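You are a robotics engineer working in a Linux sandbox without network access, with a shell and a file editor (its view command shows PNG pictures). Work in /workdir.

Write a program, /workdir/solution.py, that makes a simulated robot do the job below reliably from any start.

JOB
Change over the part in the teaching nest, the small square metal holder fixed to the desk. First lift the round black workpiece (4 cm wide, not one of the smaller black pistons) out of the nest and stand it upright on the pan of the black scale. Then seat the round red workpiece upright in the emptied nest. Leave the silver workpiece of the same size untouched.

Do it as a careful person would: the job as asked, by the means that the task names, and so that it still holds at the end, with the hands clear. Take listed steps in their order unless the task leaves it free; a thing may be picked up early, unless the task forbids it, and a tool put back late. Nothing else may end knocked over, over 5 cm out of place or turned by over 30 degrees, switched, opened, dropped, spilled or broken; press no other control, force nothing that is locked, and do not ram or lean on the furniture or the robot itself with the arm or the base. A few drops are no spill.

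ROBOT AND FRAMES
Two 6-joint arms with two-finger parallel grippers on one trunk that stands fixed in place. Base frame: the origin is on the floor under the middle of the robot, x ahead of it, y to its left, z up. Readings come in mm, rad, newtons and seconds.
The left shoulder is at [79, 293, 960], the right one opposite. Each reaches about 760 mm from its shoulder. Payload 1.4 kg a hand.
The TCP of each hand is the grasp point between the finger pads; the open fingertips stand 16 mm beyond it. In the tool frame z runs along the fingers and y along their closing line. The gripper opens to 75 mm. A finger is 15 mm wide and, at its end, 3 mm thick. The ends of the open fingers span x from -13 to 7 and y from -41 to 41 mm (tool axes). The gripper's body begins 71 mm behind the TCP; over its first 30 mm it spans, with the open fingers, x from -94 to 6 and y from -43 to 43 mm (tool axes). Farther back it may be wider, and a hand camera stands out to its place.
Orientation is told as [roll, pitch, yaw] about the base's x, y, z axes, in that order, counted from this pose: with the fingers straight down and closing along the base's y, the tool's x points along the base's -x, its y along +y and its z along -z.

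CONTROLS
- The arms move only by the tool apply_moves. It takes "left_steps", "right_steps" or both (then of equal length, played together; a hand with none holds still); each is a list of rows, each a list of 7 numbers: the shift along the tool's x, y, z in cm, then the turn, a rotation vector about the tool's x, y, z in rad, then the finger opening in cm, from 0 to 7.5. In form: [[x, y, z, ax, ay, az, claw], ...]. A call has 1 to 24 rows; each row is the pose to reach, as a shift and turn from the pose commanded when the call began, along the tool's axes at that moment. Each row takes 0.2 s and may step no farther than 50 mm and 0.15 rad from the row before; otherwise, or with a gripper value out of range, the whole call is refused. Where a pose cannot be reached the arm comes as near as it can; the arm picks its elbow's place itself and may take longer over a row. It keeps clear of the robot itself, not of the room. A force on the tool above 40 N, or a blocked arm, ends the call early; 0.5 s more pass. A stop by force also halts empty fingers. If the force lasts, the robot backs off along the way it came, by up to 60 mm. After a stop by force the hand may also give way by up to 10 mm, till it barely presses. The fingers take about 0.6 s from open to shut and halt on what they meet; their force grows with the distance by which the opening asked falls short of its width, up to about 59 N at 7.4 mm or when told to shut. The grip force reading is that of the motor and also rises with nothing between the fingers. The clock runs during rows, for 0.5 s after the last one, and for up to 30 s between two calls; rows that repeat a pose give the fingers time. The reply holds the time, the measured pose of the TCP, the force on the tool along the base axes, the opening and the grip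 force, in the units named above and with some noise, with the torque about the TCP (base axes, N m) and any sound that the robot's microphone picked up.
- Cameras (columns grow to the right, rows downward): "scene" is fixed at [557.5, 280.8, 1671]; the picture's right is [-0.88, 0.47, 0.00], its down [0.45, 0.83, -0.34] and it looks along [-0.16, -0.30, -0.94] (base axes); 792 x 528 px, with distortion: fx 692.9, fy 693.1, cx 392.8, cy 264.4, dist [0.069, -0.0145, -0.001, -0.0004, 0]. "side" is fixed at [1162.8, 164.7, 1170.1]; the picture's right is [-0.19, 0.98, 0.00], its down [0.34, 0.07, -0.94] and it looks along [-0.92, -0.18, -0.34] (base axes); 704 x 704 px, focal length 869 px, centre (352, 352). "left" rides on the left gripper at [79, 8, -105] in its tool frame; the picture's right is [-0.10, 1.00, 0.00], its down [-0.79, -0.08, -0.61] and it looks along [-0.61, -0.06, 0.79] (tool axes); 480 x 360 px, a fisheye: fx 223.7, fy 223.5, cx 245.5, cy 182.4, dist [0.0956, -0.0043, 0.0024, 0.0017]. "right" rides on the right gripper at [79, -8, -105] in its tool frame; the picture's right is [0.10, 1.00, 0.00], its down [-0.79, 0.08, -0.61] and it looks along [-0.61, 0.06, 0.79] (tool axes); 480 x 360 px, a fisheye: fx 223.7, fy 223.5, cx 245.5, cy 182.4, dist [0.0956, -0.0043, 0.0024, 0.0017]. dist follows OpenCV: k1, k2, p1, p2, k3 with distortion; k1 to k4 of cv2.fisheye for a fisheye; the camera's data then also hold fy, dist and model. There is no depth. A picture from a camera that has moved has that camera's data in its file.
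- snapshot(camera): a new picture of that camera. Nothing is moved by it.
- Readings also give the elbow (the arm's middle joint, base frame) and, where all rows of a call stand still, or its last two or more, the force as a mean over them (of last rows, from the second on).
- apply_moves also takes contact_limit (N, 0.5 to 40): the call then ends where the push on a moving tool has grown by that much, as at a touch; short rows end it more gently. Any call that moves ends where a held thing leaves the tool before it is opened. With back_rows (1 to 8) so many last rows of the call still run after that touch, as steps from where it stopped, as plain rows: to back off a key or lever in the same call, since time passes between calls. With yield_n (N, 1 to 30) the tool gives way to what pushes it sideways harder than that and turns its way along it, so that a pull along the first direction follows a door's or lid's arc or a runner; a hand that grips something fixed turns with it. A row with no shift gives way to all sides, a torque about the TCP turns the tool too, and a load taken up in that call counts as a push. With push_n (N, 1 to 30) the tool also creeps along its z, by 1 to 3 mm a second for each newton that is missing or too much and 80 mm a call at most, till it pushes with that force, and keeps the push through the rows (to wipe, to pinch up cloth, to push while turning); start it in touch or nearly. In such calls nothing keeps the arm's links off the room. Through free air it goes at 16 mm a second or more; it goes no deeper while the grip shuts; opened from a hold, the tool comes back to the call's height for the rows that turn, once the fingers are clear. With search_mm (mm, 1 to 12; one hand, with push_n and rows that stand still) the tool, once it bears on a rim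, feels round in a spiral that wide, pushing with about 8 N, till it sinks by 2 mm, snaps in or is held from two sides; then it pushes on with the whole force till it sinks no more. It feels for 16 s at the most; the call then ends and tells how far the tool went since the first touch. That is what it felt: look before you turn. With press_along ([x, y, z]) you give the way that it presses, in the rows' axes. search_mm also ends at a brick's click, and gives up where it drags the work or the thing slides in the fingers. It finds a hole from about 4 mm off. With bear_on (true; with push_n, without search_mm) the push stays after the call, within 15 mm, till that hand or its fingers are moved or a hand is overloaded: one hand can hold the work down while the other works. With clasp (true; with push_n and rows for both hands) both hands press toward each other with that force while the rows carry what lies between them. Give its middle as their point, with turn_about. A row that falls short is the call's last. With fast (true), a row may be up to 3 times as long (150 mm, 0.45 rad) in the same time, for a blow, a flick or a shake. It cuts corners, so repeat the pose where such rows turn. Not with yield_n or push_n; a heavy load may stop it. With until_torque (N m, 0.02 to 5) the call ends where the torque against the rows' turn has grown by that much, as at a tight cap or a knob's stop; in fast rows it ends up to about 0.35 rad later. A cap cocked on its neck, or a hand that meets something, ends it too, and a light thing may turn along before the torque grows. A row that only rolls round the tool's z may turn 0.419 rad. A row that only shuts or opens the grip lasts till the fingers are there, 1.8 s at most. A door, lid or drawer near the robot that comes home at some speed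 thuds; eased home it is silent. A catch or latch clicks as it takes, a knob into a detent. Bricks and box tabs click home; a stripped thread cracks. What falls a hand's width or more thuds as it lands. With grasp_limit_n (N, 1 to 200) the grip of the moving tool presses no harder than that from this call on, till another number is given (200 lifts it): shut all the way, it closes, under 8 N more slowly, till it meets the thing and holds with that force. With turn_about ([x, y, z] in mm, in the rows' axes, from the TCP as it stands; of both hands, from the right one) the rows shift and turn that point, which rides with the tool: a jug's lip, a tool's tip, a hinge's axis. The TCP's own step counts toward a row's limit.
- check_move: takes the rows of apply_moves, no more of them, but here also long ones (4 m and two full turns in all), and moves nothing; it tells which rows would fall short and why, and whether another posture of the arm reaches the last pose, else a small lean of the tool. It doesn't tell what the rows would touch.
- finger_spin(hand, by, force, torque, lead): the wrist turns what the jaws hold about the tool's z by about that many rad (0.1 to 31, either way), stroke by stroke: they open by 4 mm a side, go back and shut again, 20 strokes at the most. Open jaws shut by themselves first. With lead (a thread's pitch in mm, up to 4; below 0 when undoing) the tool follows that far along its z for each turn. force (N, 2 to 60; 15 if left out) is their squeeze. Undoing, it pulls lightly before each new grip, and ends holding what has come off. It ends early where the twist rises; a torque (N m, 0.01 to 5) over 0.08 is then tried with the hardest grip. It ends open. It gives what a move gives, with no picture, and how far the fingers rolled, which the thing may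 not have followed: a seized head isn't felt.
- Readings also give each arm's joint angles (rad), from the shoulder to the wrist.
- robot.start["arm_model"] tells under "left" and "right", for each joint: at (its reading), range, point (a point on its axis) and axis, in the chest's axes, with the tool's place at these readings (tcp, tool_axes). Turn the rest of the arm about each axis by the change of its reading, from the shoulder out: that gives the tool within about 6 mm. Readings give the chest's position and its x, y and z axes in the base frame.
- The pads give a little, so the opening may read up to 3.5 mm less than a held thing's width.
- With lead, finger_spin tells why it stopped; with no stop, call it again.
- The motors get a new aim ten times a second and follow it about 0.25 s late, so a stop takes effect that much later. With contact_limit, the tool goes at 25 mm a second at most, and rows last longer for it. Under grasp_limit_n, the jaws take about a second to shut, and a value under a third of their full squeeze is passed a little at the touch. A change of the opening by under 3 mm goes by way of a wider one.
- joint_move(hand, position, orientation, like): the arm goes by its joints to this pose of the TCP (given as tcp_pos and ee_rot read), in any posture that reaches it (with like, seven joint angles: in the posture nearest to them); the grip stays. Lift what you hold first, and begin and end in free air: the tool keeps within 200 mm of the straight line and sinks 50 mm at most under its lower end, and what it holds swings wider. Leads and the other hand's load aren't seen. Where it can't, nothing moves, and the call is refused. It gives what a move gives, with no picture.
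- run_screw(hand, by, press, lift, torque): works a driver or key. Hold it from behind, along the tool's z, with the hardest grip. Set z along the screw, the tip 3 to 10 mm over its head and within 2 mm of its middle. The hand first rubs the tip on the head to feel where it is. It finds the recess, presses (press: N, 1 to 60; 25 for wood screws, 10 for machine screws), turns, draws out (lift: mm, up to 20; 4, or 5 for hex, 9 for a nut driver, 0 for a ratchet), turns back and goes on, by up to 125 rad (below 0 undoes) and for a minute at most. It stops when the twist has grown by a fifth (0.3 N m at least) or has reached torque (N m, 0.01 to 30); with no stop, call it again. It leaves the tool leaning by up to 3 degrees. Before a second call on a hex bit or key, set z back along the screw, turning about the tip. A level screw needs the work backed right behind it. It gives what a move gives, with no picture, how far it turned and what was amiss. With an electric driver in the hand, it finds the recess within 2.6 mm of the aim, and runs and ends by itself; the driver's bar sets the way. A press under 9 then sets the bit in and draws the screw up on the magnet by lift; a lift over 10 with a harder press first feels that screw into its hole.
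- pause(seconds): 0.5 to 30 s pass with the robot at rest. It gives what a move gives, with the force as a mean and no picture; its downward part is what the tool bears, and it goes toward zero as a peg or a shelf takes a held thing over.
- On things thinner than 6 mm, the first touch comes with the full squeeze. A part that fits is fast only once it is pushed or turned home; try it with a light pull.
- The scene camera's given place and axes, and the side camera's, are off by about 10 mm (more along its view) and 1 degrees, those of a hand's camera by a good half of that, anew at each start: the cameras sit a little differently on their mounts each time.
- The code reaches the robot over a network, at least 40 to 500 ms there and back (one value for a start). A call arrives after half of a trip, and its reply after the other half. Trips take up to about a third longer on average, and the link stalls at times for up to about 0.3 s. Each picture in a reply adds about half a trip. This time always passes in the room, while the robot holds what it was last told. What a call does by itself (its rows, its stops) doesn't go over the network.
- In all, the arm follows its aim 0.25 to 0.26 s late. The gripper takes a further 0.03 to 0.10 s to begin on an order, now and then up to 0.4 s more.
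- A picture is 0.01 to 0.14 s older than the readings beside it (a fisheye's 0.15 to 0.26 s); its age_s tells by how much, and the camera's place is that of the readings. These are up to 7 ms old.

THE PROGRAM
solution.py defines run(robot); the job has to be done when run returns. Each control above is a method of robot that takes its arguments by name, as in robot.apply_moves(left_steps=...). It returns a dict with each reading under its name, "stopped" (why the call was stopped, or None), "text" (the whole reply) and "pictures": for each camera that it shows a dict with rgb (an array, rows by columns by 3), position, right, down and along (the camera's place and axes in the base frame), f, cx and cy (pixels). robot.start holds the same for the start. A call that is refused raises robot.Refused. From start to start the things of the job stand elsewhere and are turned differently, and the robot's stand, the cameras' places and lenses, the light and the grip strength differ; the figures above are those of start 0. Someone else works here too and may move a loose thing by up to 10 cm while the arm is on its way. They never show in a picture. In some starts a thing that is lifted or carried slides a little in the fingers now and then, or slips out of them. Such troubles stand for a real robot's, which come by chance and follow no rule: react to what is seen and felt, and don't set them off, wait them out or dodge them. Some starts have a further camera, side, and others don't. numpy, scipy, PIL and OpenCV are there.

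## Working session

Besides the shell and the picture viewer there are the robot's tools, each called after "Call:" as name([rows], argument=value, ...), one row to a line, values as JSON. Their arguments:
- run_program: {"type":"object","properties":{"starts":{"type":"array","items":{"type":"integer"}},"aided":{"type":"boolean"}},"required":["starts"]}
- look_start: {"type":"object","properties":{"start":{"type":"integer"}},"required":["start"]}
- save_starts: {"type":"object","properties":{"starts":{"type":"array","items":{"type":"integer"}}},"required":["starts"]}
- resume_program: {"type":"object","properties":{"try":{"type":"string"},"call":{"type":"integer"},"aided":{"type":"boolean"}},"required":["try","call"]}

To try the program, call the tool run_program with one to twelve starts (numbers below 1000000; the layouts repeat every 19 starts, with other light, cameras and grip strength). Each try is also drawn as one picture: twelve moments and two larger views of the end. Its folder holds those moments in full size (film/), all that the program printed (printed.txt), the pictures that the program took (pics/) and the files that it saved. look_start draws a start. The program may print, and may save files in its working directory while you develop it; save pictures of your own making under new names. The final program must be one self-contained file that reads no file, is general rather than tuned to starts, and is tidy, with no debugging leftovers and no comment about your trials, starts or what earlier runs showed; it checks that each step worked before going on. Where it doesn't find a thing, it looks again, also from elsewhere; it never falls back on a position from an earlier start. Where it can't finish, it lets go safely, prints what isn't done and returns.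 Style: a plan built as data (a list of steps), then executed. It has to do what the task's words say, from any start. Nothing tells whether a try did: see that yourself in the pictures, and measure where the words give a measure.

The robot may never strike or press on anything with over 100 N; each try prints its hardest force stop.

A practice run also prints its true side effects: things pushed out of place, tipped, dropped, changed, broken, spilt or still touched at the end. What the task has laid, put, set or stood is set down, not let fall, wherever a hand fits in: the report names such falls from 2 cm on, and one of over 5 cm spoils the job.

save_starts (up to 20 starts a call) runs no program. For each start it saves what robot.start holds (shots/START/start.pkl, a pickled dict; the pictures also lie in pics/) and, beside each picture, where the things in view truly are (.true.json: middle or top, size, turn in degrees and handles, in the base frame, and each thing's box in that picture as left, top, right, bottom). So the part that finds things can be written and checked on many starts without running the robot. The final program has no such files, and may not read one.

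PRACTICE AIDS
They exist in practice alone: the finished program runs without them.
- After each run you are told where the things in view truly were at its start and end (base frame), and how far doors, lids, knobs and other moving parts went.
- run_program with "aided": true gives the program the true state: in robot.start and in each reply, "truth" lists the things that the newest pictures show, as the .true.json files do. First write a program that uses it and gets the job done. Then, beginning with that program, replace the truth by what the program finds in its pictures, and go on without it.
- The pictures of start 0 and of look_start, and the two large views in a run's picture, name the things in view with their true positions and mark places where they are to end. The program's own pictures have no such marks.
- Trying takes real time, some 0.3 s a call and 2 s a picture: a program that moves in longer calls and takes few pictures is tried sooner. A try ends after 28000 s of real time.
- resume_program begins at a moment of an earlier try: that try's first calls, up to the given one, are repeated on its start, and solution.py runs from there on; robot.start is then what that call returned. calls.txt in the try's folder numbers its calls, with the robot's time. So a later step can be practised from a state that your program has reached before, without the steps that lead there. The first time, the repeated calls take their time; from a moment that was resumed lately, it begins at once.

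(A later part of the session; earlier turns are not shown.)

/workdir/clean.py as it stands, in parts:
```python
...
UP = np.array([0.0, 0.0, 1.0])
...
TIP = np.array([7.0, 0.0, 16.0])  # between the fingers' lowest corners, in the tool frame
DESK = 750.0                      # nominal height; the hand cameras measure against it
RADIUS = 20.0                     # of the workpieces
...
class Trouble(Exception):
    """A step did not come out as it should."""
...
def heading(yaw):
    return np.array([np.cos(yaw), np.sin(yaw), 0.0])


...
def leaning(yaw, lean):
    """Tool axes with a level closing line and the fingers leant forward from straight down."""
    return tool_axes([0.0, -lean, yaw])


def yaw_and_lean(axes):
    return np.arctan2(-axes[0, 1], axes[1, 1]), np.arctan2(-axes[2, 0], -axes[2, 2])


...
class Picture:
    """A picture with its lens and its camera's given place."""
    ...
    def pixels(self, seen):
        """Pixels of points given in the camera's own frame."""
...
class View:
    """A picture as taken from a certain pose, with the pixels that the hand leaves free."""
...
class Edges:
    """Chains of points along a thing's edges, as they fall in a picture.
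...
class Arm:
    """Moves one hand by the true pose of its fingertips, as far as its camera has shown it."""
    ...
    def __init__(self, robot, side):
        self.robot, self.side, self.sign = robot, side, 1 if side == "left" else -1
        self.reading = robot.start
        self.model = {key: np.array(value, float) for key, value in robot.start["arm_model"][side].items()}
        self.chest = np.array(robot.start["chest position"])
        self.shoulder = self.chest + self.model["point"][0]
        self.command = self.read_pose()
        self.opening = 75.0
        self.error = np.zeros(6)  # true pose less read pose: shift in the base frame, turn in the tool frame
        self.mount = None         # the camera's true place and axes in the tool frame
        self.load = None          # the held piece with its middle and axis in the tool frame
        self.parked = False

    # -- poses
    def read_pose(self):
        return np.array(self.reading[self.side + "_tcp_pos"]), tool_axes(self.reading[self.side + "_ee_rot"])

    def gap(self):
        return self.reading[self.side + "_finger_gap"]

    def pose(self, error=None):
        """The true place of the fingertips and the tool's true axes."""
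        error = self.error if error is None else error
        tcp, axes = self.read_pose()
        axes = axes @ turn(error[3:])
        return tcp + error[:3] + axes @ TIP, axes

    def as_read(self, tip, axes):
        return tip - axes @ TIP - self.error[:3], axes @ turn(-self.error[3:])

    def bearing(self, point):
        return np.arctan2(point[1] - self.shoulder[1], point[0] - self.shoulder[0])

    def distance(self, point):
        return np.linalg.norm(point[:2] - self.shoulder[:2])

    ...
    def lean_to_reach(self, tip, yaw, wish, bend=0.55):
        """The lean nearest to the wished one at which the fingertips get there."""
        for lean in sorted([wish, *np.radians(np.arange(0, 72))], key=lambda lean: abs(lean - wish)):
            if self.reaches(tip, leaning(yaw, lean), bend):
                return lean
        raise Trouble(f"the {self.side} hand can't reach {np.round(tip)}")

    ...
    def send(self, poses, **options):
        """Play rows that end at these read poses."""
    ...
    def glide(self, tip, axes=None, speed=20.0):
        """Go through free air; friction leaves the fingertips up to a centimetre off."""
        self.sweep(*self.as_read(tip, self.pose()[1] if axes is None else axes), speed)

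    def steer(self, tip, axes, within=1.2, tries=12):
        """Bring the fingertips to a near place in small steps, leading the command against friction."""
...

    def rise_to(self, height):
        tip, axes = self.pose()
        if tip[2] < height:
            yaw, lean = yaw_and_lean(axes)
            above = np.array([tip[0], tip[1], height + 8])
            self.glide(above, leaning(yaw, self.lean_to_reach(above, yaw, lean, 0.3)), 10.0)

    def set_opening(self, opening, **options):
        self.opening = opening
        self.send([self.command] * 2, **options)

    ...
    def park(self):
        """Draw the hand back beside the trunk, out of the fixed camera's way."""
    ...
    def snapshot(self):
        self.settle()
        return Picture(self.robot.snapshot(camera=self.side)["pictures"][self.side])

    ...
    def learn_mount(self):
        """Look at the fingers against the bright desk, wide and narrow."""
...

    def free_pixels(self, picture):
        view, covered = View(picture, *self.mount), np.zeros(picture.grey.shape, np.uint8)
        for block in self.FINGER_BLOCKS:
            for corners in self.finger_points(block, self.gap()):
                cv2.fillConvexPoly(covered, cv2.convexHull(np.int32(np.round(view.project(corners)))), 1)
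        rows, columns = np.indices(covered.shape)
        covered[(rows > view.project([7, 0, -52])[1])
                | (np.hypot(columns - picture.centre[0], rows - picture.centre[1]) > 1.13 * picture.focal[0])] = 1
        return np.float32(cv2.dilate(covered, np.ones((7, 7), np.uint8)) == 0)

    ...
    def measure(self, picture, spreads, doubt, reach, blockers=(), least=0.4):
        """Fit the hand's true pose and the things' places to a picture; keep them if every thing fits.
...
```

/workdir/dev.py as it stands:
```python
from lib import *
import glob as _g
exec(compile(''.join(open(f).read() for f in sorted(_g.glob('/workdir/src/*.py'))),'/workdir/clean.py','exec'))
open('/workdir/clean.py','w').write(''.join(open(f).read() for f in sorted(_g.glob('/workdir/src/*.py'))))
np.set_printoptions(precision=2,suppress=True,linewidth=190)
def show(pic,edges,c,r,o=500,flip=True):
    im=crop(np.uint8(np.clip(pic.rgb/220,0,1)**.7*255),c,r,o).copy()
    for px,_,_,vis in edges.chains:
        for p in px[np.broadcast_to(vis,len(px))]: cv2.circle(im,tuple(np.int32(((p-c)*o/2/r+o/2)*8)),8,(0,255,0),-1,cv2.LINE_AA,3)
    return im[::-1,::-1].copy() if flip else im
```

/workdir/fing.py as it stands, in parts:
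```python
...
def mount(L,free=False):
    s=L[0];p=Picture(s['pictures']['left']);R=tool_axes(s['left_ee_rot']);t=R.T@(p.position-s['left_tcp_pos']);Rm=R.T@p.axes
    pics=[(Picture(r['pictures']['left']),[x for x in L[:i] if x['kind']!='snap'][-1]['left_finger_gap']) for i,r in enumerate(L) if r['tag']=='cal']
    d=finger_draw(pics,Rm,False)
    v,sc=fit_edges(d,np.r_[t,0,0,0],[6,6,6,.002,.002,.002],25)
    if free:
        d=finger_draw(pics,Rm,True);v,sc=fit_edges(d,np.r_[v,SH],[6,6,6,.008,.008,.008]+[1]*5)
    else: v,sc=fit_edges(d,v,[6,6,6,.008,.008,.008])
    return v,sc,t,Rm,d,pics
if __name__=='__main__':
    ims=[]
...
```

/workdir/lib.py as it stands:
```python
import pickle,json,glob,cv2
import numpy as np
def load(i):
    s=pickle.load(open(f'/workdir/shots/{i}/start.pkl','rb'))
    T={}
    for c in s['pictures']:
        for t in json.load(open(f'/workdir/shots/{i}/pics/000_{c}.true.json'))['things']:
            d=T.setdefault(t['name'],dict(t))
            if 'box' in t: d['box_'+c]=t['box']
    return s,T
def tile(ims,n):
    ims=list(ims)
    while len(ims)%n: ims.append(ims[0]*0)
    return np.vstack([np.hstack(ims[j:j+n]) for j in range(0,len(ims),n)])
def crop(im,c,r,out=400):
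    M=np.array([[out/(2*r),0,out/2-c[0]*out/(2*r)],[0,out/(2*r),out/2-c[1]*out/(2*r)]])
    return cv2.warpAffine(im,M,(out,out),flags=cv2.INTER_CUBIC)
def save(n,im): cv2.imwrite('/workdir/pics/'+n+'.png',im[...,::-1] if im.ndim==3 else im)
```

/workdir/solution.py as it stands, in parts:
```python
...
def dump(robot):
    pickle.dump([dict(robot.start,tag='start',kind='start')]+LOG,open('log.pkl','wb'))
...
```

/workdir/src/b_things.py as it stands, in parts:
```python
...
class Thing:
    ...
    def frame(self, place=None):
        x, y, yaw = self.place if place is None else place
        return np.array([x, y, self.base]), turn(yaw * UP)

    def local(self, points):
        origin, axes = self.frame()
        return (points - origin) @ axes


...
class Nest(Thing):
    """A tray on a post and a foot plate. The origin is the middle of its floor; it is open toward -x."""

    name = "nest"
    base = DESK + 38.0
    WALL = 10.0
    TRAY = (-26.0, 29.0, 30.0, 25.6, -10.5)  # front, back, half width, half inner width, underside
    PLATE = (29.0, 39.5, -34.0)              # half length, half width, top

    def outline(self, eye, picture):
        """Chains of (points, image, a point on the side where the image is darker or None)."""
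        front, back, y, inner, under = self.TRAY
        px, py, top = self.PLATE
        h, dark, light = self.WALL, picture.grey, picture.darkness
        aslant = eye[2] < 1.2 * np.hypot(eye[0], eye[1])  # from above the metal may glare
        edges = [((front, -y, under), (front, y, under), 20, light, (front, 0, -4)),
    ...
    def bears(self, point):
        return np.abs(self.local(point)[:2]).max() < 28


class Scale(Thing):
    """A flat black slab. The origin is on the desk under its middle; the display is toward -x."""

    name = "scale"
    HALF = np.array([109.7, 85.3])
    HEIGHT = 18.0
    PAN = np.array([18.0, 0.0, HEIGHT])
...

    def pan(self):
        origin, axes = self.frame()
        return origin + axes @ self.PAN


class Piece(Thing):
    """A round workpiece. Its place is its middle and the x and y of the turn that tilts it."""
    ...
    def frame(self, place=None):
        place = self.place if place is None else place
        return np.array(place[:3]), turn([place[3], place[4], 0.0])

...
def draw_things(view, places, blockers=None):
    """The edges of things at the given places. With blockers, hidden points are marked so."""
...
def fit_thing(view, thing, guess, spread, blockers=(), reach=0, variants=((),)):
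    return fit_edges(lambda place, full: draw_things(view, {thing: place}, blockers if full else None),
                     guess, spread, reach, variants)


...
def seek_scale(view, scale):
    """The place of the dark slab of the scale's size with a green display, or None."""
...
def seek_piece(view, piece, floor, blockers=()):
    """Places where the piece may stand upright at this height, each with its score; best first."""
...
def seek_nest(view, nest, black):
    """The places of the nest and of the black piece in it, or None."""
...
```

View /workdir/pics/a.png

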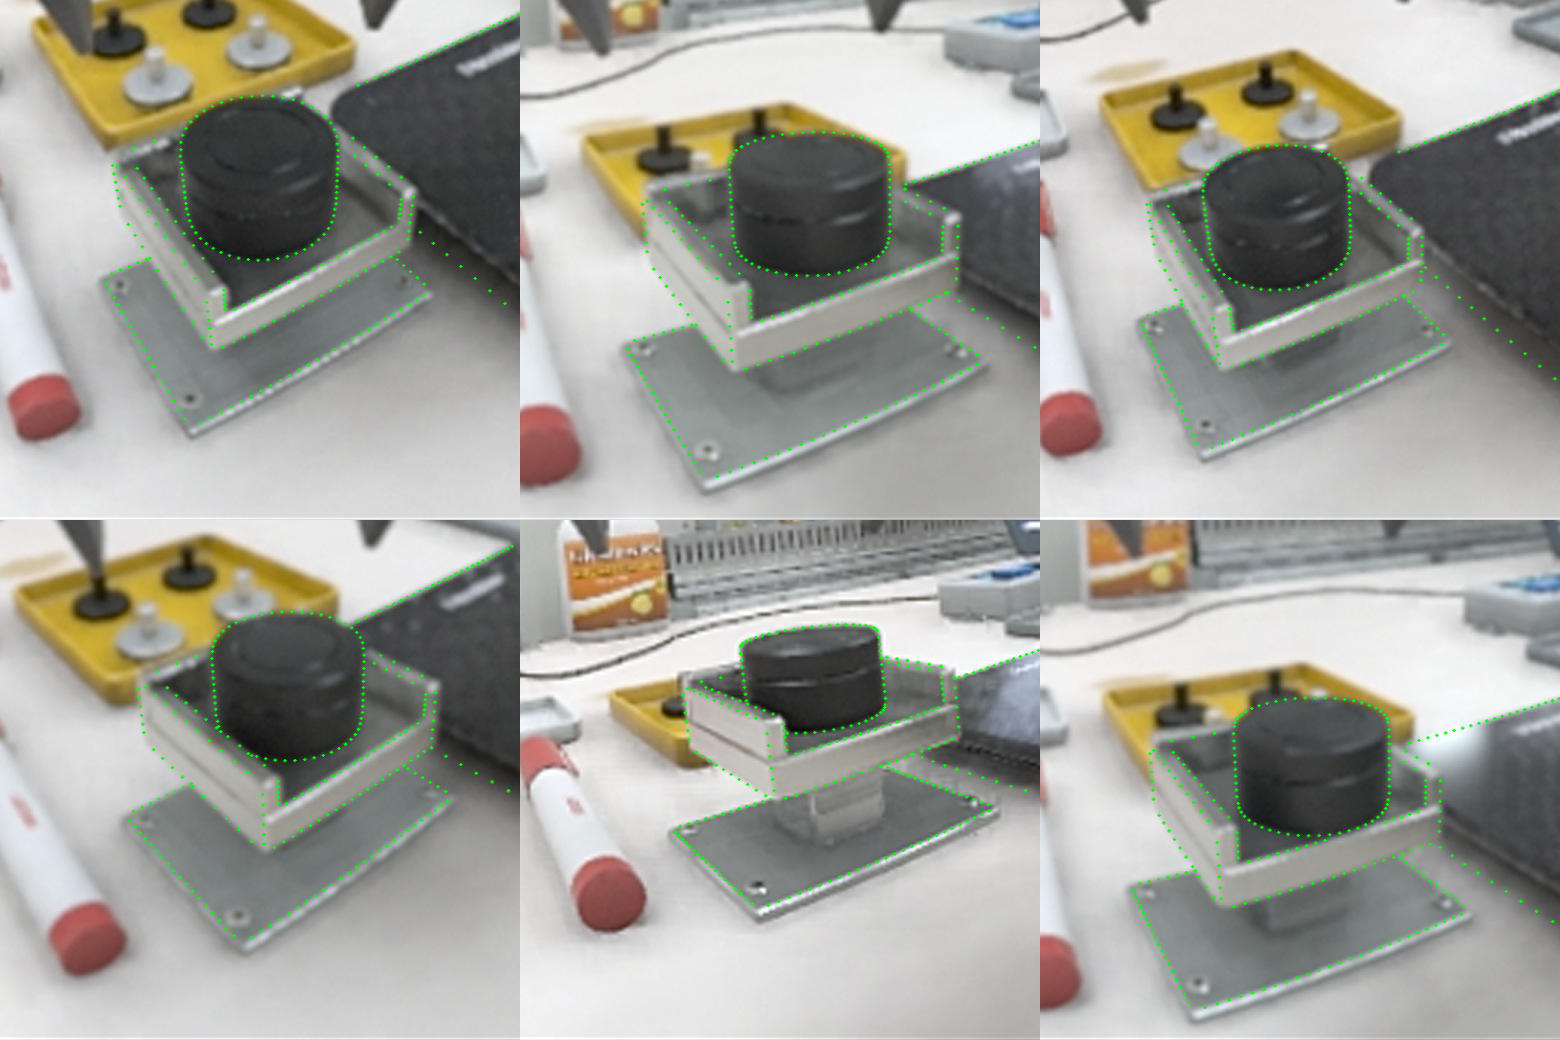

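```bash
cd /workdir && python - <<'E'
s=open('src/b_things.py').read()
s=s.replace("WALL = 10.0","WALL = 9.8").replace("(-26.0, 29.0, 30.0, 25.6, -10.5)","(-26.3, 29.4, 30.0, 25.6, -11.0)").replace("(29.0, 39.5, -34.0)","(29.2, 39.8, -34.6)")
s=s.replace('''        return np.abs(self.local(point)[:2]).max() < 28
''','''        return np.abs(self.local(point)[:2]).max() < 28

    def seat(self):
        return self.frame()[0]

    def seats(self, piece):
        return (np.abs(self.local(piece.place[:3])[:2]).max() < 9
                and abs(piece.place[2] - piece.height / 2 - self.base) < 3.5)
''')
s=s.replace('''    def pan(self):
        origin, axes = self.frame()
        return origin + axes @ self.PAN
''','''    def seat(self):
        origin, axes = self.frame()
        return origin + axes @ self.PAN

    def seats(self, piece):
        return np.abs((self.local(piece.place[:3]) - self.PAN)[:2]).max() < self.PAN_HALF - RADIUS
''')
open('src/b_things.py','w').write(s)
s=open('src/c_arm.py').read()
s=s.replace('''        self.load = None          # the held piece with its middle and axis in the tool frame
''','''        self.load = None          # the held piece
        self.hold = None          # its place in the tool frame, with its axis pointing down
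''')
s=s.replace('''    def rise_to(self, height):''','''    def touch_down(self, tip, axes):
        """Sink toward that place, and a little past it if need be, till the hand is borne."""
        slack = 0.0
        for _ in range(30):
            miss = tip - self.pose()[0]
            if miss[2] > 10 or slack > (7 if miss[2] > -3 else 20):
                break
            self.send([(self.command[0] + [0.6 * miss[0], 0.6 * miss[1], -3.0], self.as_read(tip, axes)[1])])
            sunk = tip[2] - miss[2] - self.pose()[0][2]
            slack = 0.0 if sunk > 1.5 else slack + 3.0 - sunk
        self.send([(self.command[0] + slack * UP, self.command[1])])
        return slack > 7

    def rise_to(self, height):''')
s=s.replace('''    def free_pixels(self, picture):
''','''    def free_pixels(self, picture, with_load=True):
''')
s=s.replace('''        rows, columns = np.indices(covered.shape)
''','''        if self.load and with_load:
            cv2.fillConvexPoly(covered, cv2.convexHull(np.int32(draw_things(view, {self.load: self.hold}).pixels)), 1)
        rows, columns = np.indices(covered.shape)
''')
s+='''
    def see_load(self, picture):
        """Follow the held piece where it has slid in the fingers."""
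        view = View(picture, *self.mount, self.free_pixels(picture, False))
        turns = [((4, angle),) for angle in (0, -0.25, 0.25)]
        hold, score = fit_thing(view, self.load, self.hold, [4, 1, 4, 0.05, 0.15], reach=14, variants=turns)
        self.load_score = score
        if score > 0.6:
            self.hold = hold
'''
open('src/c_arm.py','w').write(s)
E
cat > src/d_job.py <<'E'


# ---------------------------------------------------------------- the job

# Stops on the way to a thing: mm short of it, mm above it, doubt of the hand's pose (mm, rad), search in pixels.
TOWARD_PIECE = [(80, 90, (18, 0.05), 45), (30, 48, (8, 0.03), 18), (4, 22, (5, 0.02), 10)]
TOWARD_SEAT = [(60, 45, (14, 0.04), 36), (15, 30, (6, 0.02), 12), (0, 17, (4, 0.015), 8)]
CLOSE_UP = ((3, 0.01), 6)
GRIP_HEIGHT = 11.0            # of the fingertips above a piece's underside: just over the nest's walls
EASY_LEAN = np.radians(40.0)  # leaves the camera well above the things on the desk
TRAVEL = DESK + 110.0


class Job:
    """What is known of the things, and the steps that the plan is made of."""

    def __init__(self, robot):
        self.robot = robot
        self.arms = [Arm(robot, "left"), Arm(robot, "right")]
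        self.arm = self.arms[0]
        self.nest, self.scale = Nest(), Scale()
        self.black, self.red = Piece("black", 22.5), Piece("red", 25.0)

    def use(self, arm):
        if arm is not self.arm:
            self.arm.park()
        self.arm = arm
        arm.learn_mount()

    def views(self):
        """Views of the desk to search: from the fixed camera, then from the hands."""
        for arm in self.arms:
            arm.park()
        for _ in range(2):
            yield View(Picture(self.robot.snapshot(camera="scene")["pictures"]["scene"]))

    def survey(self):
        nest = scale = None
        for view in self.views():
            nest = nest or seek_nest(view, self.nest, self.black)
            scale = seek_scale(view, self.scale) if scale is None else scale
            if nest and scale is not None:
                self.nest.place, self.black.place, self.scale.place = np.r_[nest[1][:2], nest[0][2]], nest[1], scale
                return
        raise Trouble("no picture shows the " + ("scale" if nest else "nest with the black workpiece"))

    def find(self, piece):
        if piece.place is not None:
            return
        for view in self.views():
            found = seek_piece(view, piece, DESK)
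            if found and found[0][1] > 0.4:
                piece.place = found[0][0]
                return
        raise Trouble(f"no picture shows the {piece.name}")

    def look(self, spreads, doubt, reach):
        """Take the hand's true pose from a picture of these things; True if it shows them."""
        arm = self.arm
        blockers = [thing for thing in (self.nest, self.black, self.red) if thing.place is not None]
        for wider in (1, 2):
            picture = arm.snapshot()
            if arm.load:
                self.check_grip()
                arm.see_load(picture)
            if arm.measure(picture, spreads, (wider * doubt[0], doubt[1]), min(wider * reach, 60), blockers):
                return True
        return False

    def check_grip(self):
        if abs(self.arm.gap() - 2 * RADIUS + 1) > 4:
            raise Trouble(f"the fingers don't hold the {self.arm.load.name}")

    def pick(self, piece, goal):
        foot = piece.place[:3] - piece.height / 2 * UP
        self.use(min(self.arms, key=lambda arm: max(arm.distance(foot), arm.distance(goal.seat()))))
        arm, grip = self.arm, foot + GRIP_HEIGHT * UP
        yaw = arm.bearing(grip)
        in_nest = self.nest.seats(piece)
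        spreads = {piece: [0] * 5, self.nest: [4, 4, 0]} if in_nest else {piece: [0] * 5}
        arm.rise_to(TRAVEL)
        arm.opening = 62.0
        for short, above, doubt, reach in TOWARD_PIECE:
            stop = grip - short * heading(yaw) + above * UP
            lean = arm.lean_to_reach(grip, yaw, EASY_LEAN)
            axes = leaning(yaw, arm.lean_to_reach(stop, yaw, lean))
            arm.glide(stop, axes)
            if not self.look(spreads, doubt if in_nest else (doubt[0], 0.01), reach):
                raise Trouble(f"the {piece.name} isn't where it was")
        axes = leaning(yaw, arm.lean_to_reach(grip, yaw, EASY_LEAN))
        for _ in range(3):
            arm.steer(grip, axes)
            if not self.look(spreads, *CLOSE_UP):
                raise Trouble(f"the {piece.name} isn't between the fingers")
            if np.abs(arm.pose()[0] - grip).max() < 2.5:
                break
        else:
            raise Trouble(f"the fingers don't get down beside the {piece.name}")
        tip, axes = arm.pose()
        piece.put((TIP + (piece.place[:3] - tip) @ axes) * [1, 0, 1], -axes[2] * [1, 0, 1])
        arm.load, arm.hold, piece.place = piece, piece.place, None
        arm.set_opening(46.0)
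        arm.set_opening(24.0)
        self.check_grip()
        arm.rise_to(self.nest.base + GRIP_HEIGHT + 32)
        arm.see_load(arm.snapshot())
        self.check_grip()

    def landing(self, seat):
        """The pose of the hand in which its load stands on that point, as upright as the reach allows."""
        arm = self.arm
        middle, turned = arm.load.frame(arm.hold)
        down, yaw = turned[:, 2], arm.bearing(seat)
        upright = np.clip(np.arctan2(down[0], down[2]), np.radians(25), np.radians(46))
        axes = leaning(yaw, arm.lean_to_reach(seat + (GRIP_HEIGHT + 5) * UP, yaw, upright))
        rim = RADIUS * np.linalg.norm((axes @ down)[:2])
        return seat + rim * UP - axes @ (middle + arm.load.height / 2 * down - TIP), axes

    def put(self, piece, goal):
        arm, seat, spreads = self.arm, goal.seat(), {goal: [0, 0, 0]}
        for short, above, doubt, reach in TOWARD_SEAT:
            tip, axes = self.landing(seat)
            yaw, lean = yaw_and_lean(axes)
            stop = tip - short * heading(yaw) + above * UP
            if short > 30:
                stop[2] += self.nest.base - seat[2]
            axes = leaning(yaw, arm.lean_to_reach(stop, yaw, lean, 0.4))
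            if short:
                arm.glide(stop, axes, 12.0)
            else:
                arm.steer(stop, axes, [1.5, 1.5, 2.5])
            if not self.look(spreads, doubt, reach):
                raise Trouble(f"the {goal.name} isn't where it was")
        tip, axes = self.landing(seat)
        arm.steer(tip + 14 * UP, axes, [1.5, 1.5, 4.0])
        borne = arm.touch_down(tip, axes)
        self.look(spreads, *CLOSE_UP)
        tip, axes = arm.pose()
        piece.put(tip + axes @ (arm.hold[:3] - TIP), UP)
        print("down", borne, goal.local(piece.place[:3]), tip - self.landing(seat)[0])
        piece.place[2] = seat[2] + piece.height / 2
        arm.load = None
        arm.set_opening(46.0)
        arm.set_opening(60.0)
        arm.rise_to(seat[2] + piece.height + 20)
        self.look({goal: [0, 0, 0], piece: [3, 3, 2, 0, 0]}, (5, 0.02), 10)
        print("left", goal.local(piece.place[:3]), goal.seats(piece))

    def inspect(self):
        next(self.views())

    def let_go(self):
        self.arm.load = None
        self.arm.set_opening(60.0)
        self.black.place = self.red.place = None


def make_plan(job):
    """The steps: what each is called, what it does, with what, and where to go on after trouble in it."""
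    return [("find the nest and the scale", job.survey, (), 0),
            ("find the black workpiece", job.find, (job.black,), 1),
            ("lift the black workpiece out of the nest", job.pick, (job.black, job.scale), 1),
            ("stand the black workpiece on the scale", job.put, (job.black, job.scale), 1),
            ("find the red workpiece", job.find, (job.red,), 4),
            ("pick up the red workpiece", job.pick, (job.red, job.nest), 4),
            ("seat the red workpiece in the nest", job.put, (job.red, job.nest), 4),
            ("draw back and check the result", job.inspect, (), 7)]


def run(robot):
    job = Job(robot)
    plan, index, setbacks = make_plan(job), 0, 0
    while index < len(plan) and setbacks < 3:
        title, action, arguments, retry = plan[index]
        try:
            action(*arguments)
            index += 1
        except (Trouble, robot.Refused) as trouble:
            print(f"Trouble in '{title}': {trouble}")
            job.let_go()
            index, setbacks = retry, setbacks + 1
    print("Not done: " + "; ".join(step[0] for step in plan[index:]) if plan[index:] else "Done.")
E
cat > recorder.py <<'E'


# ---- practice recorder (not part of the final file)
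import pickle, traceback, time
np.set_printoptions(precision=1, suppress=True, linewidth=200)
_LOG, _TXT = [], []
def _say(*a): _TXT.append(" ".join(str(x) for x in a))
class _Rec:
    def __init__(s, r): s._r = r; s.start = r.start; s.Refused = r.Refused; _LOG.append(dict(r.start, kind="start"))
    def __getattr__(s, n):
        def f(**k):
            r = getattr(s._r, n)(**k); _LOG.append(dict(r, kind=n, args=k))
            if r.get("stopped"): _say("   STOP", len(_LOG) - 1, r["stopped"])
            for l in r["text"].splitlines():
                if "sound" in l.lower() or "out of reach" in l: _say("   TEXT", len(_LOG) - 1, l[:200])
            return r
        return f
def _wrap(cls, n, after):
    if not hasattr(cls, n): return
    f = getattr(cls, n)
    def g(s, *a, **k):
        i = len(_LOG); r = f(s, *a, **k); after(s, a, r, i); return r
    setattr(cls, n, g)
def _m(s, a, r, i):
    _LOG[-1]["fit"] = dict(side=s.side, error=s.error, mount=s.mount, hold=s.hold, load=s.load and s.load.colour, ok=r, places={t.name: t.place for t in a[1]})
    _say(i - 1, "measure", s.side, [t.name[:5] for t in a[1]], r, np.round(np.array(getattr(s, "scores", 0)) * 100), "err", s.error[:3], np.degrees(s.error[3:]), "tip", s.pose()[0], np.degrees(yaw_and_lean(s.pose()[1])), [t.place[:2] for t in a[1]])
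_wrap(Arm, "measure", _m)
_wrap(Arm, "see_load", lambda s, a, r, i: _say(i - 1, "load", round(float(getattr(s, "load_score", 0)), 2), s.hold[:3], np.degrees(s.hold[3:]), "gap", s.gap()))
_wrap(Arm, "steer", lambda s, a, r, i: _say(i, "steer", r, len(_LOG) - i, "miss", s.pose()[0] - a[0], "lead", s.command[0] - s.read_pose()[0]))
_wrap(Arm, "glide", lambda s, a, r, i: _say(i, "glide", a[0], "miss", s.pose()[0] - a[0]))
_wrap(Arm, "touch_down", lambda s, a, r, i: _say(i, "touch", r, len(_LOG) - i, "miss", s.pose()[0] - a[0], np.diff([x[s.side + "_tcp_pos"][2] for x in _LOG[i:] if s.side + "_tcp_pos" in x])))
_wrap(Arm, "fit_mount", lambda s, a, r, i: _say(i - 1, "mount", s.side, r[0][0], round(float(r[1]), 2)))
_run = run
_print = print
def print(*a): _say("PRINT", *a); _print(*a)
def run(robot):
    try: _run(_Rec(robot))
    except Exception: print(traceback.format_exc())
    finally:
        pickle.dump(_LOG, open("log.pkl", "wb")); open("log.txt", "w").write("\n".join(_TXT) + "\n")
E
cat > build.sh <<'E'
#!/bin/bash
cd /workdir; cat src/*.py > clean.py
if [ "$1" = clean ]; then cp clean.py solution.py; else cat clean.py recorder.py "$@" > solution.py; fi
python -m py_compile solution.py && wc -l solution.py
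E
chmod +x build.sh; ./build.sh; python t_hand.py 1; python - <<'E'
from dev import *
import time
class R: pass
rb=R();rb.start=load(0)[0]
for side in('left','right'):
    a=Arm(rb,side)
    for p in([585,35,799],[685,-15,799],[685,35,799],[370,270,761],[300,270,850],[400,0,761]):
        p=np.array(p,float);t=time.time()
        try: print(side,p,np.degrees(a.lean_to_reach(p,a.bearing(p),EASY_LEAN)),round(time.time()-t,2))
        except Trouble as e: print(e)
print(a.model['range'])
E
```

```text
988 solution.py
0 True [0.74 0.69] [-0.6 11.2 -3.6] [ 1.1  1.8 -0.6] black in nest [-0.5  0.1] 1.0
0 True [0.72 0.7 ] [-1.7  8.  -0.3] [ 0.   2.7 -0.9] black in nest [-0.2 -0.1] 0.3
0 True [0.7  0.64] [-0.1  7.8 -1.7] [-0.6  3.1 -1. ] black in nest [-0.1  0. ] 0.3
0 True [0.72 0.61] [ 0.2  7.7 -2. ] [-0.6  3.1 -1. ] black in nest [-0.1  0.1] 0.3
2 True [0.69 0.77] [-7.6 18.3 -6.6] [ 2.9  3.3 -1.7] black in nest [ 0.  -4.9] 0.9
2 True [0.78 0.75] [-4.2 10.7 -9.4] [ 0.8  3.4 -1.6] black in nest [ 0.3 -4.7] 0.3
2 True [0.73 0.7 ] [-1.5 10.8 -8.9] [ 0.7  3.6 -1.6] black in nest [ 0.5 -5. ] 0.3
2 True [0.71 0.7 ] [-1.3 11.5 -9.4] [ 0.6  3.5 -1.6] black in nest [ 0.6 -5. ] 0.2
3 True [0.78 0.67] [-6.   2.9 11.3] [ 1.2 -3.6  1.2] black in nest [-0.5 -0.4] 0.8
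3 True [0.75 0.68] [-6.5 -0.  11.8] [ 0.4 -3.4  0.8] black in nest [-0.4  0.1] 0.3
3 True [0.74 0.69] [-6.2  0.  11.4] [-0.  -3.2  0.9] black in nest [-0.1 -0.1] 0.3
3 True [0.76 0.61] [-6.3 -0.1 10.8] [-0.3 -3.   0.9] black in nest [-0.  -0.2] 0.2
8 True [0.64 0.68] [-4.9 13.2 -2.6] [ 1.2  3.  -0.5] black in nest [-0.4  0.7] 0.8
8 True [0.67 0.67] [-2.6 15.1 -5.2] [1.2 3.4 0.3] black in nest [-0.2 -0.1] 0.3
8 True [0.7  0.64] [-1.2 14.6 -6.7] [1.  3.6 0.2] black in nest [ 0.  -0.1] 0.3
8 True [0.72 0.64] [-0.1 15.  -7.6] [0.9 3.8 0.2] black in nest [-0.  -0.1] 0.2
13 True [0.79 0.8 ] [-1.1  3.6  5.6] [-2.   0.3  2.5] black in nest [-0.2  0.3] 0.8
13 True [0.83 0.81] [-3.7  3.5  1.2] [-1.3  0.   2.2] black in nest [0.1 0. ] 0.3
13 True [0.8  0.88] [-3.6  2.5  1.4] [-1.5  0.   2.2] black in nest [ 0.4 -0.1] 0.2
13 True [0.74 0.88] [-2.9  1.7  1.2] [-1.5  0.2  2.3] black in nest [ 0.2 -0. ] 0.2
15 True [0.74 0.65] [-4.9 11.8  4.8] [ 2.7 -0.7 -2.6] black in nest [-6.6 -4. ] 0.8
15 True [0.74 0.69] [-6.5  6.   3.7] [ 1.3 -0.3 -2.2] black in nest [-6.5 -4. ] 0.3
15 True [0.75 0.64] [-6.   5.8  3.2] [ 1.   0.  -2.3] black in nest [-6.  -4.3] 0.2
15 True [0.69 0.69] [-4.8  6.   2.5] [ 1.1  0.2 -2.3] black in nest [-5.9 -4.2] 0.2
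left [585.  35. 799.] 40.0 0.0
left [685. -15. 799.] 53.0 0.1
left [685.  35. 799.] 47.0 0.05
left [370. 270. 761.] 40.0 0.0
left [300. 270. 850.] 40.0 0.0
left [400.   0. 761.] 40.0 0.0
right [585.  35. 799.] 40.0 0.0
right [685. -15. 799.] 49.0 0.07
right [685.  35. 799.] 55.0 0.11
right [370. 270. 761.] 40.0 0.0
right [300. 270. 850.] 40.0 0.0
right [400.   0. 761.] 40.0 0.0
[[-2.58  3.02]
 [-1.54  2.06]
 [ 0.    0.  ]
 [ 0.03  3.05]
 [-1.54  1.54]
 [ 0.03  3.11]
 [-2.06  2.06]]
```

Call:
run_program(starts=[0])

```text
start 0: the program ran to its end; ended at 208 s after 182 calls; force stops 0; side effects: none; picture: runs/006_start0/film.png
truly, at the start (base frame, mm): black workpiece middle [585.0, 35.0, 799.0], turned -90.0 degrees; parts scale pan top [548.0, -105.0, 768.0], turned -90.0 degrees; red workpiece middle [483.0, 130.0, 762.0], turned -30.0 degrees; teaching nest on the desk top [585.0, 35.0, 788.0], turned -90.0 degrees; silver workpiece middle [411.0, 271.0, 762.0], turned 92.0 degrees; parts scale tare button middle [444.0, -160.0, 769.0], slid to -0.0 (shut 0.0, open 2.0); parts scale middle [530.0, -105.0, 759.0], turned -90.0 degrees; marker pen middle [640.0, 100.0, 759.0], turned -2.0 degrees; silver piston middle [697.0, 15.0, 764.0], turned -90.0 degrees
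truly, at the end (base frame, mm): black workpiece middle [585.0, 35.0, 799.0], turned -90.0 degrees; parts scale pan top [548.0, -105.0, 768.0], turned -90.0 degrees; red workpiece middle [483.0, 130.0, 762.0], turned -30.0 degrees; teaching nest on the desk top [585.0, 35.0, 788.0], turned -90.0 degrees; silver workpiece middle [411.0, 271.0, 762.0], turned 92.0 degrees; marker pen middle [640.0, 100.0, 759.0], turned -2.0 degrees; silver piston middle [697.0, 15.0, 764.0], turned -90.0 degrees; silver piston middle [697.0, -35.0, 764.0], turned -90.0 degrees; yellow piston tray middle [720.0, -10.0, 758.0], turned -90.0 degrees; parts scale middle [530.0, -105.0, 759.0], turned -90.0 degrees; black piston middle [743.0, 15.0, 764.0], turned -90.0 degrees; black piston middle [743.0, -35.0, 764.0], turned -90.0 degrees; white weighing dish middle [775.0, 105.0, 756.0], turned -90.0 degrees; parts scale tare button middle [444.0, -160.0, 769.0], slid to -0.0 (shut 0.0, open 2.0); grey workpiece pallet middle [645.0, -300.0, 756.0], turned -90.0 degrees; feed key middle [789.0, -280.0, 784.0], slid to -0.0 (shut 0.0, open 2.0)
truly, parts that move: parts scale tare button slides from 0 (shut) to 2 (open) mm: -0 at the start, -0 to -0 on the way, -0 at the end; feed key slides from 0 (shut) to 2 (open) mm: -0 at the start, -0 to -0 on the way, -0 at the end; swing key slides from 0 (shut) to 2 (open) mm: -0 at the start, -0 to -0 on the way, -0 at the end; test key slides from 0 (shut) to 2 (open) mm: -0 at the start, -0 to -0 on the way, -0 at the end
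Trouble in 'lift the black workpiece out of the nest': the fingers don't get down beside the black workpiece
Trouble in 'lift the black workpiece out of the nest': the fingers don't get down beside the black workpiece
Trouble in 'lift the black workpiece out of the nest': the fingers don't get down beside the black workpiece
Not done: find the black workpiece; lift the black workpiece out of the nest; stand the black workpiece on the scale; find the red workpiece; pick up the red workpiece; seat the red workpiece in the nest; draw back and check the result
```

```bash
cd /workdir && head -32 runs/006_start0/log.txt; wc -l src/*; cat > v.py <<'E'
from dev import *
import sys
# usage: v.py run idx...  : hand pictures with fitted overlays
def view_logs(run,idx,r=100,o=500,c=(240,110),overlay=True):
    L=pickle.load(open(_g.glob(f'/workdir/runs/{run}*/log.pkl')[0],'rb'));ims=[]
    class R: start=L[0]
    for i in idx:
        e=L[i];cam=list(e['pictures'])[0];pic=Picture(e['pictures'][cam])
        if 'fit' in e and overlay:
            f=e['fit'];a=Arm(R,f['side']);a.reading=[x for x in L[:i] if 'left_tcp_pos' in x][-1];a.error=f['error'];a.mount=f['mount']
            th={t.name:t for t in(Nest(),Scale(),Piece('black',22.5),Piece('red',25.))}
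            if f['load']: a.load=th[f['load']+' workpiece'];a.hold=f['hold']
            ch=draw_things(a.view(pic),{th[n]:p for n,p in f['places'].items()},()).chains
            if a.load: ch+=draw_things(View(pic,*a.mount,a.free_pixels(pic,False)),{a.load:a.hold},()).chains
        else: ch=[(np.zeros((1,2)),0,0,False)]
        im=show(pic,Edges(ch),np.array(c),r,o);cv2.putText(im,f'{run} {i}',(5,20),0,.6,(0,0,255),2);ims.append(im)
    return ims
import glob as _g
if __name__=='__main__':
    import os
    ims=view_logs(sys.argv[1],[int(x) for x in sys.argv[2:]],int(os.environ.get('R',100)),overlay=not os.environ.get('RAW'));save('a',tile(ims,min(3,len(ims))))
E
python - <<'E'
import pickle,numpy as np
np.set_printoptions(precision=1,suppress=True,linewidth=200)
L=pickle.load(open('/workdir/runs/006_start0/log.pkl','rb'))
for i,r in enumerate(L[:75]):
    if i>22 and 'left_tcp_pos' in r: print(i,r['kind'],r['time'],np.array(r['left_tcp_pos']),np.degrees(r['left_ee_rot']),r['left_force'],r['left_finger_gap'],np.array(r['args']['left_steps'][-1][:3])*10 if 'left_steps' in r['args'] else '')
E
```

```text
6 glide [ 400. -200.  880.] miss [-1.5 -2.1  1.2]
11 mount right [  85.6   -8.4 -107.9] 0.5
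12 glide [ 400. -300.  880.] miss [ 0.4 -0.3 -3.2]
17 mount right [  85.5   -8.6 -107.9] 0.97
18 glide [521.5  -3.9 889. ] miss [-0.8 -2.   2.5]
20 measure right ['black', 'nest'] True [75. 66.] err [-0.1 -2.7 -1.3] [2.5 2.6 1. ] tip [520.6  -9.5 890.1] [29.9 37.4] [array([588.9,  39.3]), array([589.1,  39.4])]
21 glide [563.6  23.1 847. ] miss [-0.3 -1.3  5.3]
23 measure right ['black', 'nest'] True [77. 61.] err [-0.1  1.1 -3.8] [2.2 2.8 1.2] tip [563.   26.  849.7] [32.4 39.8] [array([588.9,  39.3]), array([589.1,  39.3])]
24 glide [585.5  37.1 821. ] miss [0.6 1.6 7.3]
26 measure right ['black', 'nest'] True [77. 57.] err [-0.8  2.3 -4.4] [2.1 2.9 1.4] tip [585.3  39.9 827.4] [32.3 40.5] [array([588.9,  39.3]), array([588.5,  39.2])]
27 steer False 12 miss [0.9 0.7 4.5] lead [ -9.2  -7.4 -26.2]
40 measure right ['black', 'nest'] True [76. 49.] err [-0.5  2.7 -4.3] [2.4 2.7 1.6] tip [590.   40.3 803.6] [32.1 43.1] [array([588.9,  39.3]), array([588.2,  39.5])]
41 steer False 12 miss [1.  0.2 5.1] lead [-11.9 -11.6 -26.7]
54 measure right ['black', 'nest'] True [70. 52.] err [-0.8  3.2 -4.8] [2.4 2.6 1.7] tip [589.8  40.1 803.6] [32.4 44.4] [array([588.9,  39.3]), array([588.3,  39.6])]
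55 steer False 12 miss [0.8 0.7 4.7] lead [-11.6 -12.1 -26.3]
68 measure right ['black', 'nest'] True [72. 54.] err [-0.9  3.1 -4.8] [2.4 2.5 1.7] tip [589.6  39.9 803.7] [32.5 44.5] [array([588.9,  39.3]), array([588.2,  39.5])]
PRINT Trouble in 'lift the black workpiece out of the nest': the fingers don't get down beside the black workpiece
70 glide [587.7  38.3 888. ] miss [ -1.6  -0.4 -11.9]
74 glide [521.6 -12.3 851. ] miss [-1.3 -3.3  1.9]
76 measure right ['black'] True [66.] err [ -6.5 -18.8 -36.1] [2.4 2.7 1.8] tip [514.6 -37.6 821.7] [31.2 39.6] [array([589.5,  30. ])]
77 glide [564.   14.1 809. ] miss [ 1.1 -1.3  5.6]
79 measure right ['black'] True [67.] err [ -1.1 -11.7 -39.6] [2.5 2.5 1.7] tip [570.5  19.9 811.3] [32.1 40.7] [array([589.5,  30. ])]
80 glide [586.1  27.8 783. ] miss [-0.7 -0.1  5.5]
82 measure right ['black'] True [70.] err [ -0.7  -9.6 -41.3] [2.4 2.5 1.7] tip [586.2  30.4 786.8] [32.  40.7] [array([589.5,  30. ])]
83 steer False 12 miss [0.2 0.  3.8] lead [  1.4  -0.3 -25.8]
96 measure right ['black'] True [60.] err [ -0.4  -6.2 -41.5] [2.7 2.4 1.5] tip [590.1  33.3 764.5] [31.7 40.3] [array([589.5,  30. ])]
97 steer False 12 miss [0.2 1.7 4.9] lead [ -2.2 -13.3 -26.6]
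110 measure right ['black'] True [67.] err [  0.1  -4.5 -42.6] [2.8 2.3 1.4] tip [590.1  33.4 764.8] [32.3 42.8] [array([589.5,  30. ])]
111 steer False 12 miss [0.2 3.5 4.5] lead [ -6.9 -14.8 -26.1]
124 measure right ['black'] True [67.] err [  0.1  -4.9 -43. ] [2.7 2.2 1.4] tip [589.7  33.  765.1] [32.7 43.7] [array([589.5,  30. ])]
PRINT Trouble in 'lift the black workpiece out of the nest': the fingers don't get down beside the black workpiece
126 glide [589.3  31.7 888. ] miss [ 0.  -0.7 -1.4]
   27 src/0_head.py
  195 src/a_geometry.py
  268 src/b_things.py
  276 src/c_arm.py
  182 src/d_job.py
  948 total
24 apply_moves 32.7 [252.1 330.5 989.5] [0.1 0.  0.2] [2.6, -0.5, 0.8] 75.2 
25 pause 33.8 [252.1 330.5 989.5] [0.1 0.  0.2] [1.4, 0.0, 0.0] 75.2 
27 apply_moves 35.9 [252.  330.5 989.5] [0.1 0.  0.2] [2.5, -0.3, -0.1] 75.2 
28 apply_moves 37.1 [252.  330.5 989.5] [0.1 0.  0.2] [1.9, -0.3, 1.1] 75.2 
29 apply_moves 38.2 [252.  330.5 989.5] [0.1 0.  0.2] [1.8, -1.2, -0.6] 75.2 
30 apply_moves 39.2 [251.7 330.7 989.5] [0.  0.  0.2] [2.4, 0.0, 0.0] 75.2 
31 apply_moves 40.2 [251.7 330.7 989.5] [0.  0.  0.2] [1.2, 0.3, 0.3] 75.2 
32 apply_moves 41.2 [251.7 330.7 989.5] [0.  0.  0.2] [1.8, 0.2, -1.1] 75.2 
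33 apply_moves 42.2 [251.7 330.7 989.5] [0.  0.  0.2] [2.2, -1.1, 0.6] 75.2 
34 apply_moves 43.3 [251.7 330.7 989.5] [0.  0.  0.2] [1.7, 0.0, 0.4] 75.2 
35 apply_moves 44.3 [251.6 330.7 989.4] [0.  0.  0.2] [1.3, 0.0, 1.0] 75.2 
36 apply_moves 45.3 [251.6 330.7 989.4] [0.  0.  0.2] [1.7, -0.6, 0.3] 75.2 
37 apply_moves 46.3 [251.6 330.7 989.4] [0.  0.  0.2] [0.9, -0.2, -0.3] 75.2 
38 apply_moves 47.4 [251.6 330.7 989.4] [0.  0.  0.2] [1.7, -0.1, -0.1] 75.2 
39 pause 48.5 [251.6 330.7 989.4] [0.  0.  0.2] [1.5, -0.4, 0.8] 75.2 
41 apply_moves 50.2 [251.5 330.7 989.4] [0.  0.  0.2] [1.4, -0.2, 0.2] 75.2 
42 apply_moves 51.2 [251.5 330.7 989.4] [0.  0.  0.2] [2.5, -0.7, -0.5] 75.2 
43 apply_moves 52.2 [251.5 330.7 989.4] [0.  0.  0.2] [0.7, -0.6, 0.3] 75.2 
44 apply_moves 53.2 [251.5 330.7 989.4] [0.  0.  0.2] [1.8, -0.3, 1.0] 75.2 
45 apply_moves 54.3 [251.5 330.7 989.4] [0.  0.  0.2] [1.3, -0.4, 0.5] 75.2 
46 apply_moves 55.3 [251.5 330.7 989.4] [0.  0.  0.2] [0.8, -0.1, 0.1] 75.2 
47 apply_moves 56.3 [251.5 330.7 989.4] [0.  0.  0.2] [0.8, -0.2, 1.0] 75.2 
48 apply_moves 57.3 [251.4 330.7 989.4] [0.  0.  0.2] [0.7, 0.1, 0.3] 75.2 
49 apply_moves 58.4 [251.4 330.7 989.4] [0.  0.  0.2] [0.7, 0.0, 0.0] 75.2 
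50 apply_moves 59.4 [251.4 330.7 989.4] [0.  0.  0.2] [1.8, -0.6, 1.9] 75.2 
51 apply_moves 60.4 [251.4 330.7 989.4] [0.  0.  0.2] [0.7, 0.1, -0.2] 75.2 
52 apply_moves 61.4 [251.4 330.7 989.4] [0.  0.  0.2] [1.9, -0.1, 0.5] 75.2 
53 pause 62.5 [251.4 330.7 989.4] [0.  0.  0.2] [0.3, -0.4, 0.4] 75.2 
55 apply_moves 64.2 [251.4 330.7 989.4] [0.  0.  0.2] [1.1, -0.3, 0.5] 75.2 
56 apply_moves 65.2 [251.3 330.7 989.4] [0.  0.  0.2] [1.8, -0.9, -0.3] 75.2 
57 apply_moves 66.2 [251.3 330.8 989.4] [0.  0.  0.2] [2.0, -0.7, 0.7] 75.2 
58 apply_moves 67.2 [251.3 330.8 989.4] [0.  0.  0.2] [1.9, 0.0, 0.4] 75.2 
59 apply_moves 68.3 [251.3 330.8 989.4] [0.  0.  0.2] [1.2, 0.3, 0.2] 75.2 
60 apply_moves 69.3 [251.3 330.8 989.4] [0.  0.  0.2] [2.0, 1.0, 0.8] 75.2 
61 apply_moves 70.3 [251.3 330.8 989.4] [0.  0.  0.2] [0.9, -1.0, -0.2] 75.2 
62 apply_moves 71.3 [251.3 330.8 989.4] [0.  0.  0.2] [1.0, 0.6, 0.5] 75.2 
63 apply_moves 72.3 [251.3 330.8 989.4] [0.  0.  0.2] [0.9, -0.1, 1.2] 75.2 
64 apply_moves 73.4 [251.2 330.8 989.4] [0.  0.  0.2] [1.1, 0.4, 1.1] 75.2 
65 apply_moves 74.4 [251.2 330.8 989.4] [0.  0.  0.2] [0.3, -0.3, -0.4] 75.2 
66 apply_moves 75.4 [251.2 330.8 989.4] [0.  0.  0.2] [1.5, 1.0, 0.3] 75.2 
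67 pause 76.5 [251.2 330.8 989.4] [0.  0.  0.2] [0.9, 0.3, 0.1] 75.2 
69 apply_moves 78.0 [251.2 330.8 989.4] [0.  0.  0.2] [0.8, 0.2, 0.5] 75.2 
70 apply_moves 81.2 [251.2 330.8 989.4] [0.  0.  0.2] [1.9, -0.7, 0.8] 75.2 
71 apply_moves 85.7 [251.3 330.7 989.4] [0.  0.  0.2] [1.0, -0.1, -0.3] 75.2 
72 joint_move 86.5 [251.3 330.8 989.4] [0.  0.  0.2] [0.5, -0.7, 0.6] 75.2 
74 apply_moves 92.1 [251.3 330.8 989.4] [0.  0.  0.2] [0.8, 0.2, 0.7] 75.2 
```

```bash
cd /workdir && cat > calls.py <<'E'
import pickle,numpy as np,sys,glob
np.set_printoptions(precision=1,suppress=True,linewidth=200)
L=pickle.load(open(glob.glob(f'/workdir/runs/{sys.argv[1]}*/log.pkl')[0],'rb'));s=sys.argv[2]
for i in range(int(sys.argv[3]),int(sys.argv[4])):
    r=L[i]
    if s+'_tcp_pos' in r: print(i,r['kind'][:5],r['time'],np.array(r[s+'_tcp_pos']),np.degrees(r[s+'_ee_rot']),np.array(r[s+'_force']),r[s+'_finger_gap'],r[s+'_finger_force'])
E
python calls.py 006 right 24 40; R=130 python v.py 006 10 26 40
```

```text
24 apply 32.7 [581.9  34.9 848.8] [  1.2 -43.4  33.9] [-4.8 -2.6  0.9] 62.0 0.0
25 pause 33.8 [581.8  34.8 848.6] [  1.3 -43.4  33.9] [-5.8 -4.1  0.1] 62.0 0.0
27 apply 35.9 [584.2  34.4 832.2] [  1.  -43.1  34.4] [-2.2 -0.2  1.4] 62.0 0.0
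28 apply 37.1 [586.5  34.6 826.4] [  0.9 -43.4  34.4] [-0.3  0.3  2.4] 62.0 0.1
29 apply 38.2 [586.8  34.7 825.7] [  0.9 -43.6  34.4] [6.5 4.8 4.2] 62.2 0.0
30 apply 39.2 [586.4  34.8 825.2] [  0.8 -44.   34.4] [2.6 1.6 4.8] 62.2 0.0
31 apply 40.2 [586.5  34.9 824.9] [  0.8 -44.   34.4] [3.2 3.1 6.3] 62.2 0.0
32 apply 41.2 [586.4  34.8 824.6] [  0.6 -44.4  34.5] [1.8 1.5 7.3] 62.2 0.0
33 apply 42.2 [586.1  35.  824.5] [  0.5 -44.8  34.5] [1.8 1.2 8.1] 62.2 0.0
34 apply 43.3 [586.1  34.8 824.8] [  0.5 -45.   34.6] [3.5 2.2 7.6] 62.0 0.1
35 apply 44.3 [586.   34.8 824.6] [  0.5 -45.   34.6] [1.7 1.7 7. ] 62.0 0.1
36 apply 45.3 [585.8  34.8 824.3] [  0.5 -45.3  34.6] [1.3 0.9 6.6] 62.0 0.1
37 apply 46.3 [585.6  34.7 824.5] [  0.4 -45.8  34.6] [2.6 3.4 5.9] 62.0 0.2
38 apply 47.4 [585.6  34.6 824.4] [  0.4 -45.8  34.6] [2.8 2.1 6.4] 62.0 0.1
39 pause 48.5 [585.6  34.6 824.4] [  0.4 -45.8  34.6] [2.4 2.  4.8] 62.0 0.0Traceback (most recent call last):
  File "/workdir/v.py", line 21, in <module>
    ims=view_logs(sys.argv[1],[int(x) for x in sys.argv[2:]],int(os.environ.get('R',100)),overlay=not os.environ.get('RAW'));save('a',tile(ims,min(3,len(ims))))
  File "/workdir/v.py", line 8, in view_logs
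    e=L[i];cam=list(e['pictures'])[0];pic=Picture(e['pictures'][cam])
               ~~~~~~~~~~~~~~~~~~~^^^
IndexError: list index out of range
```

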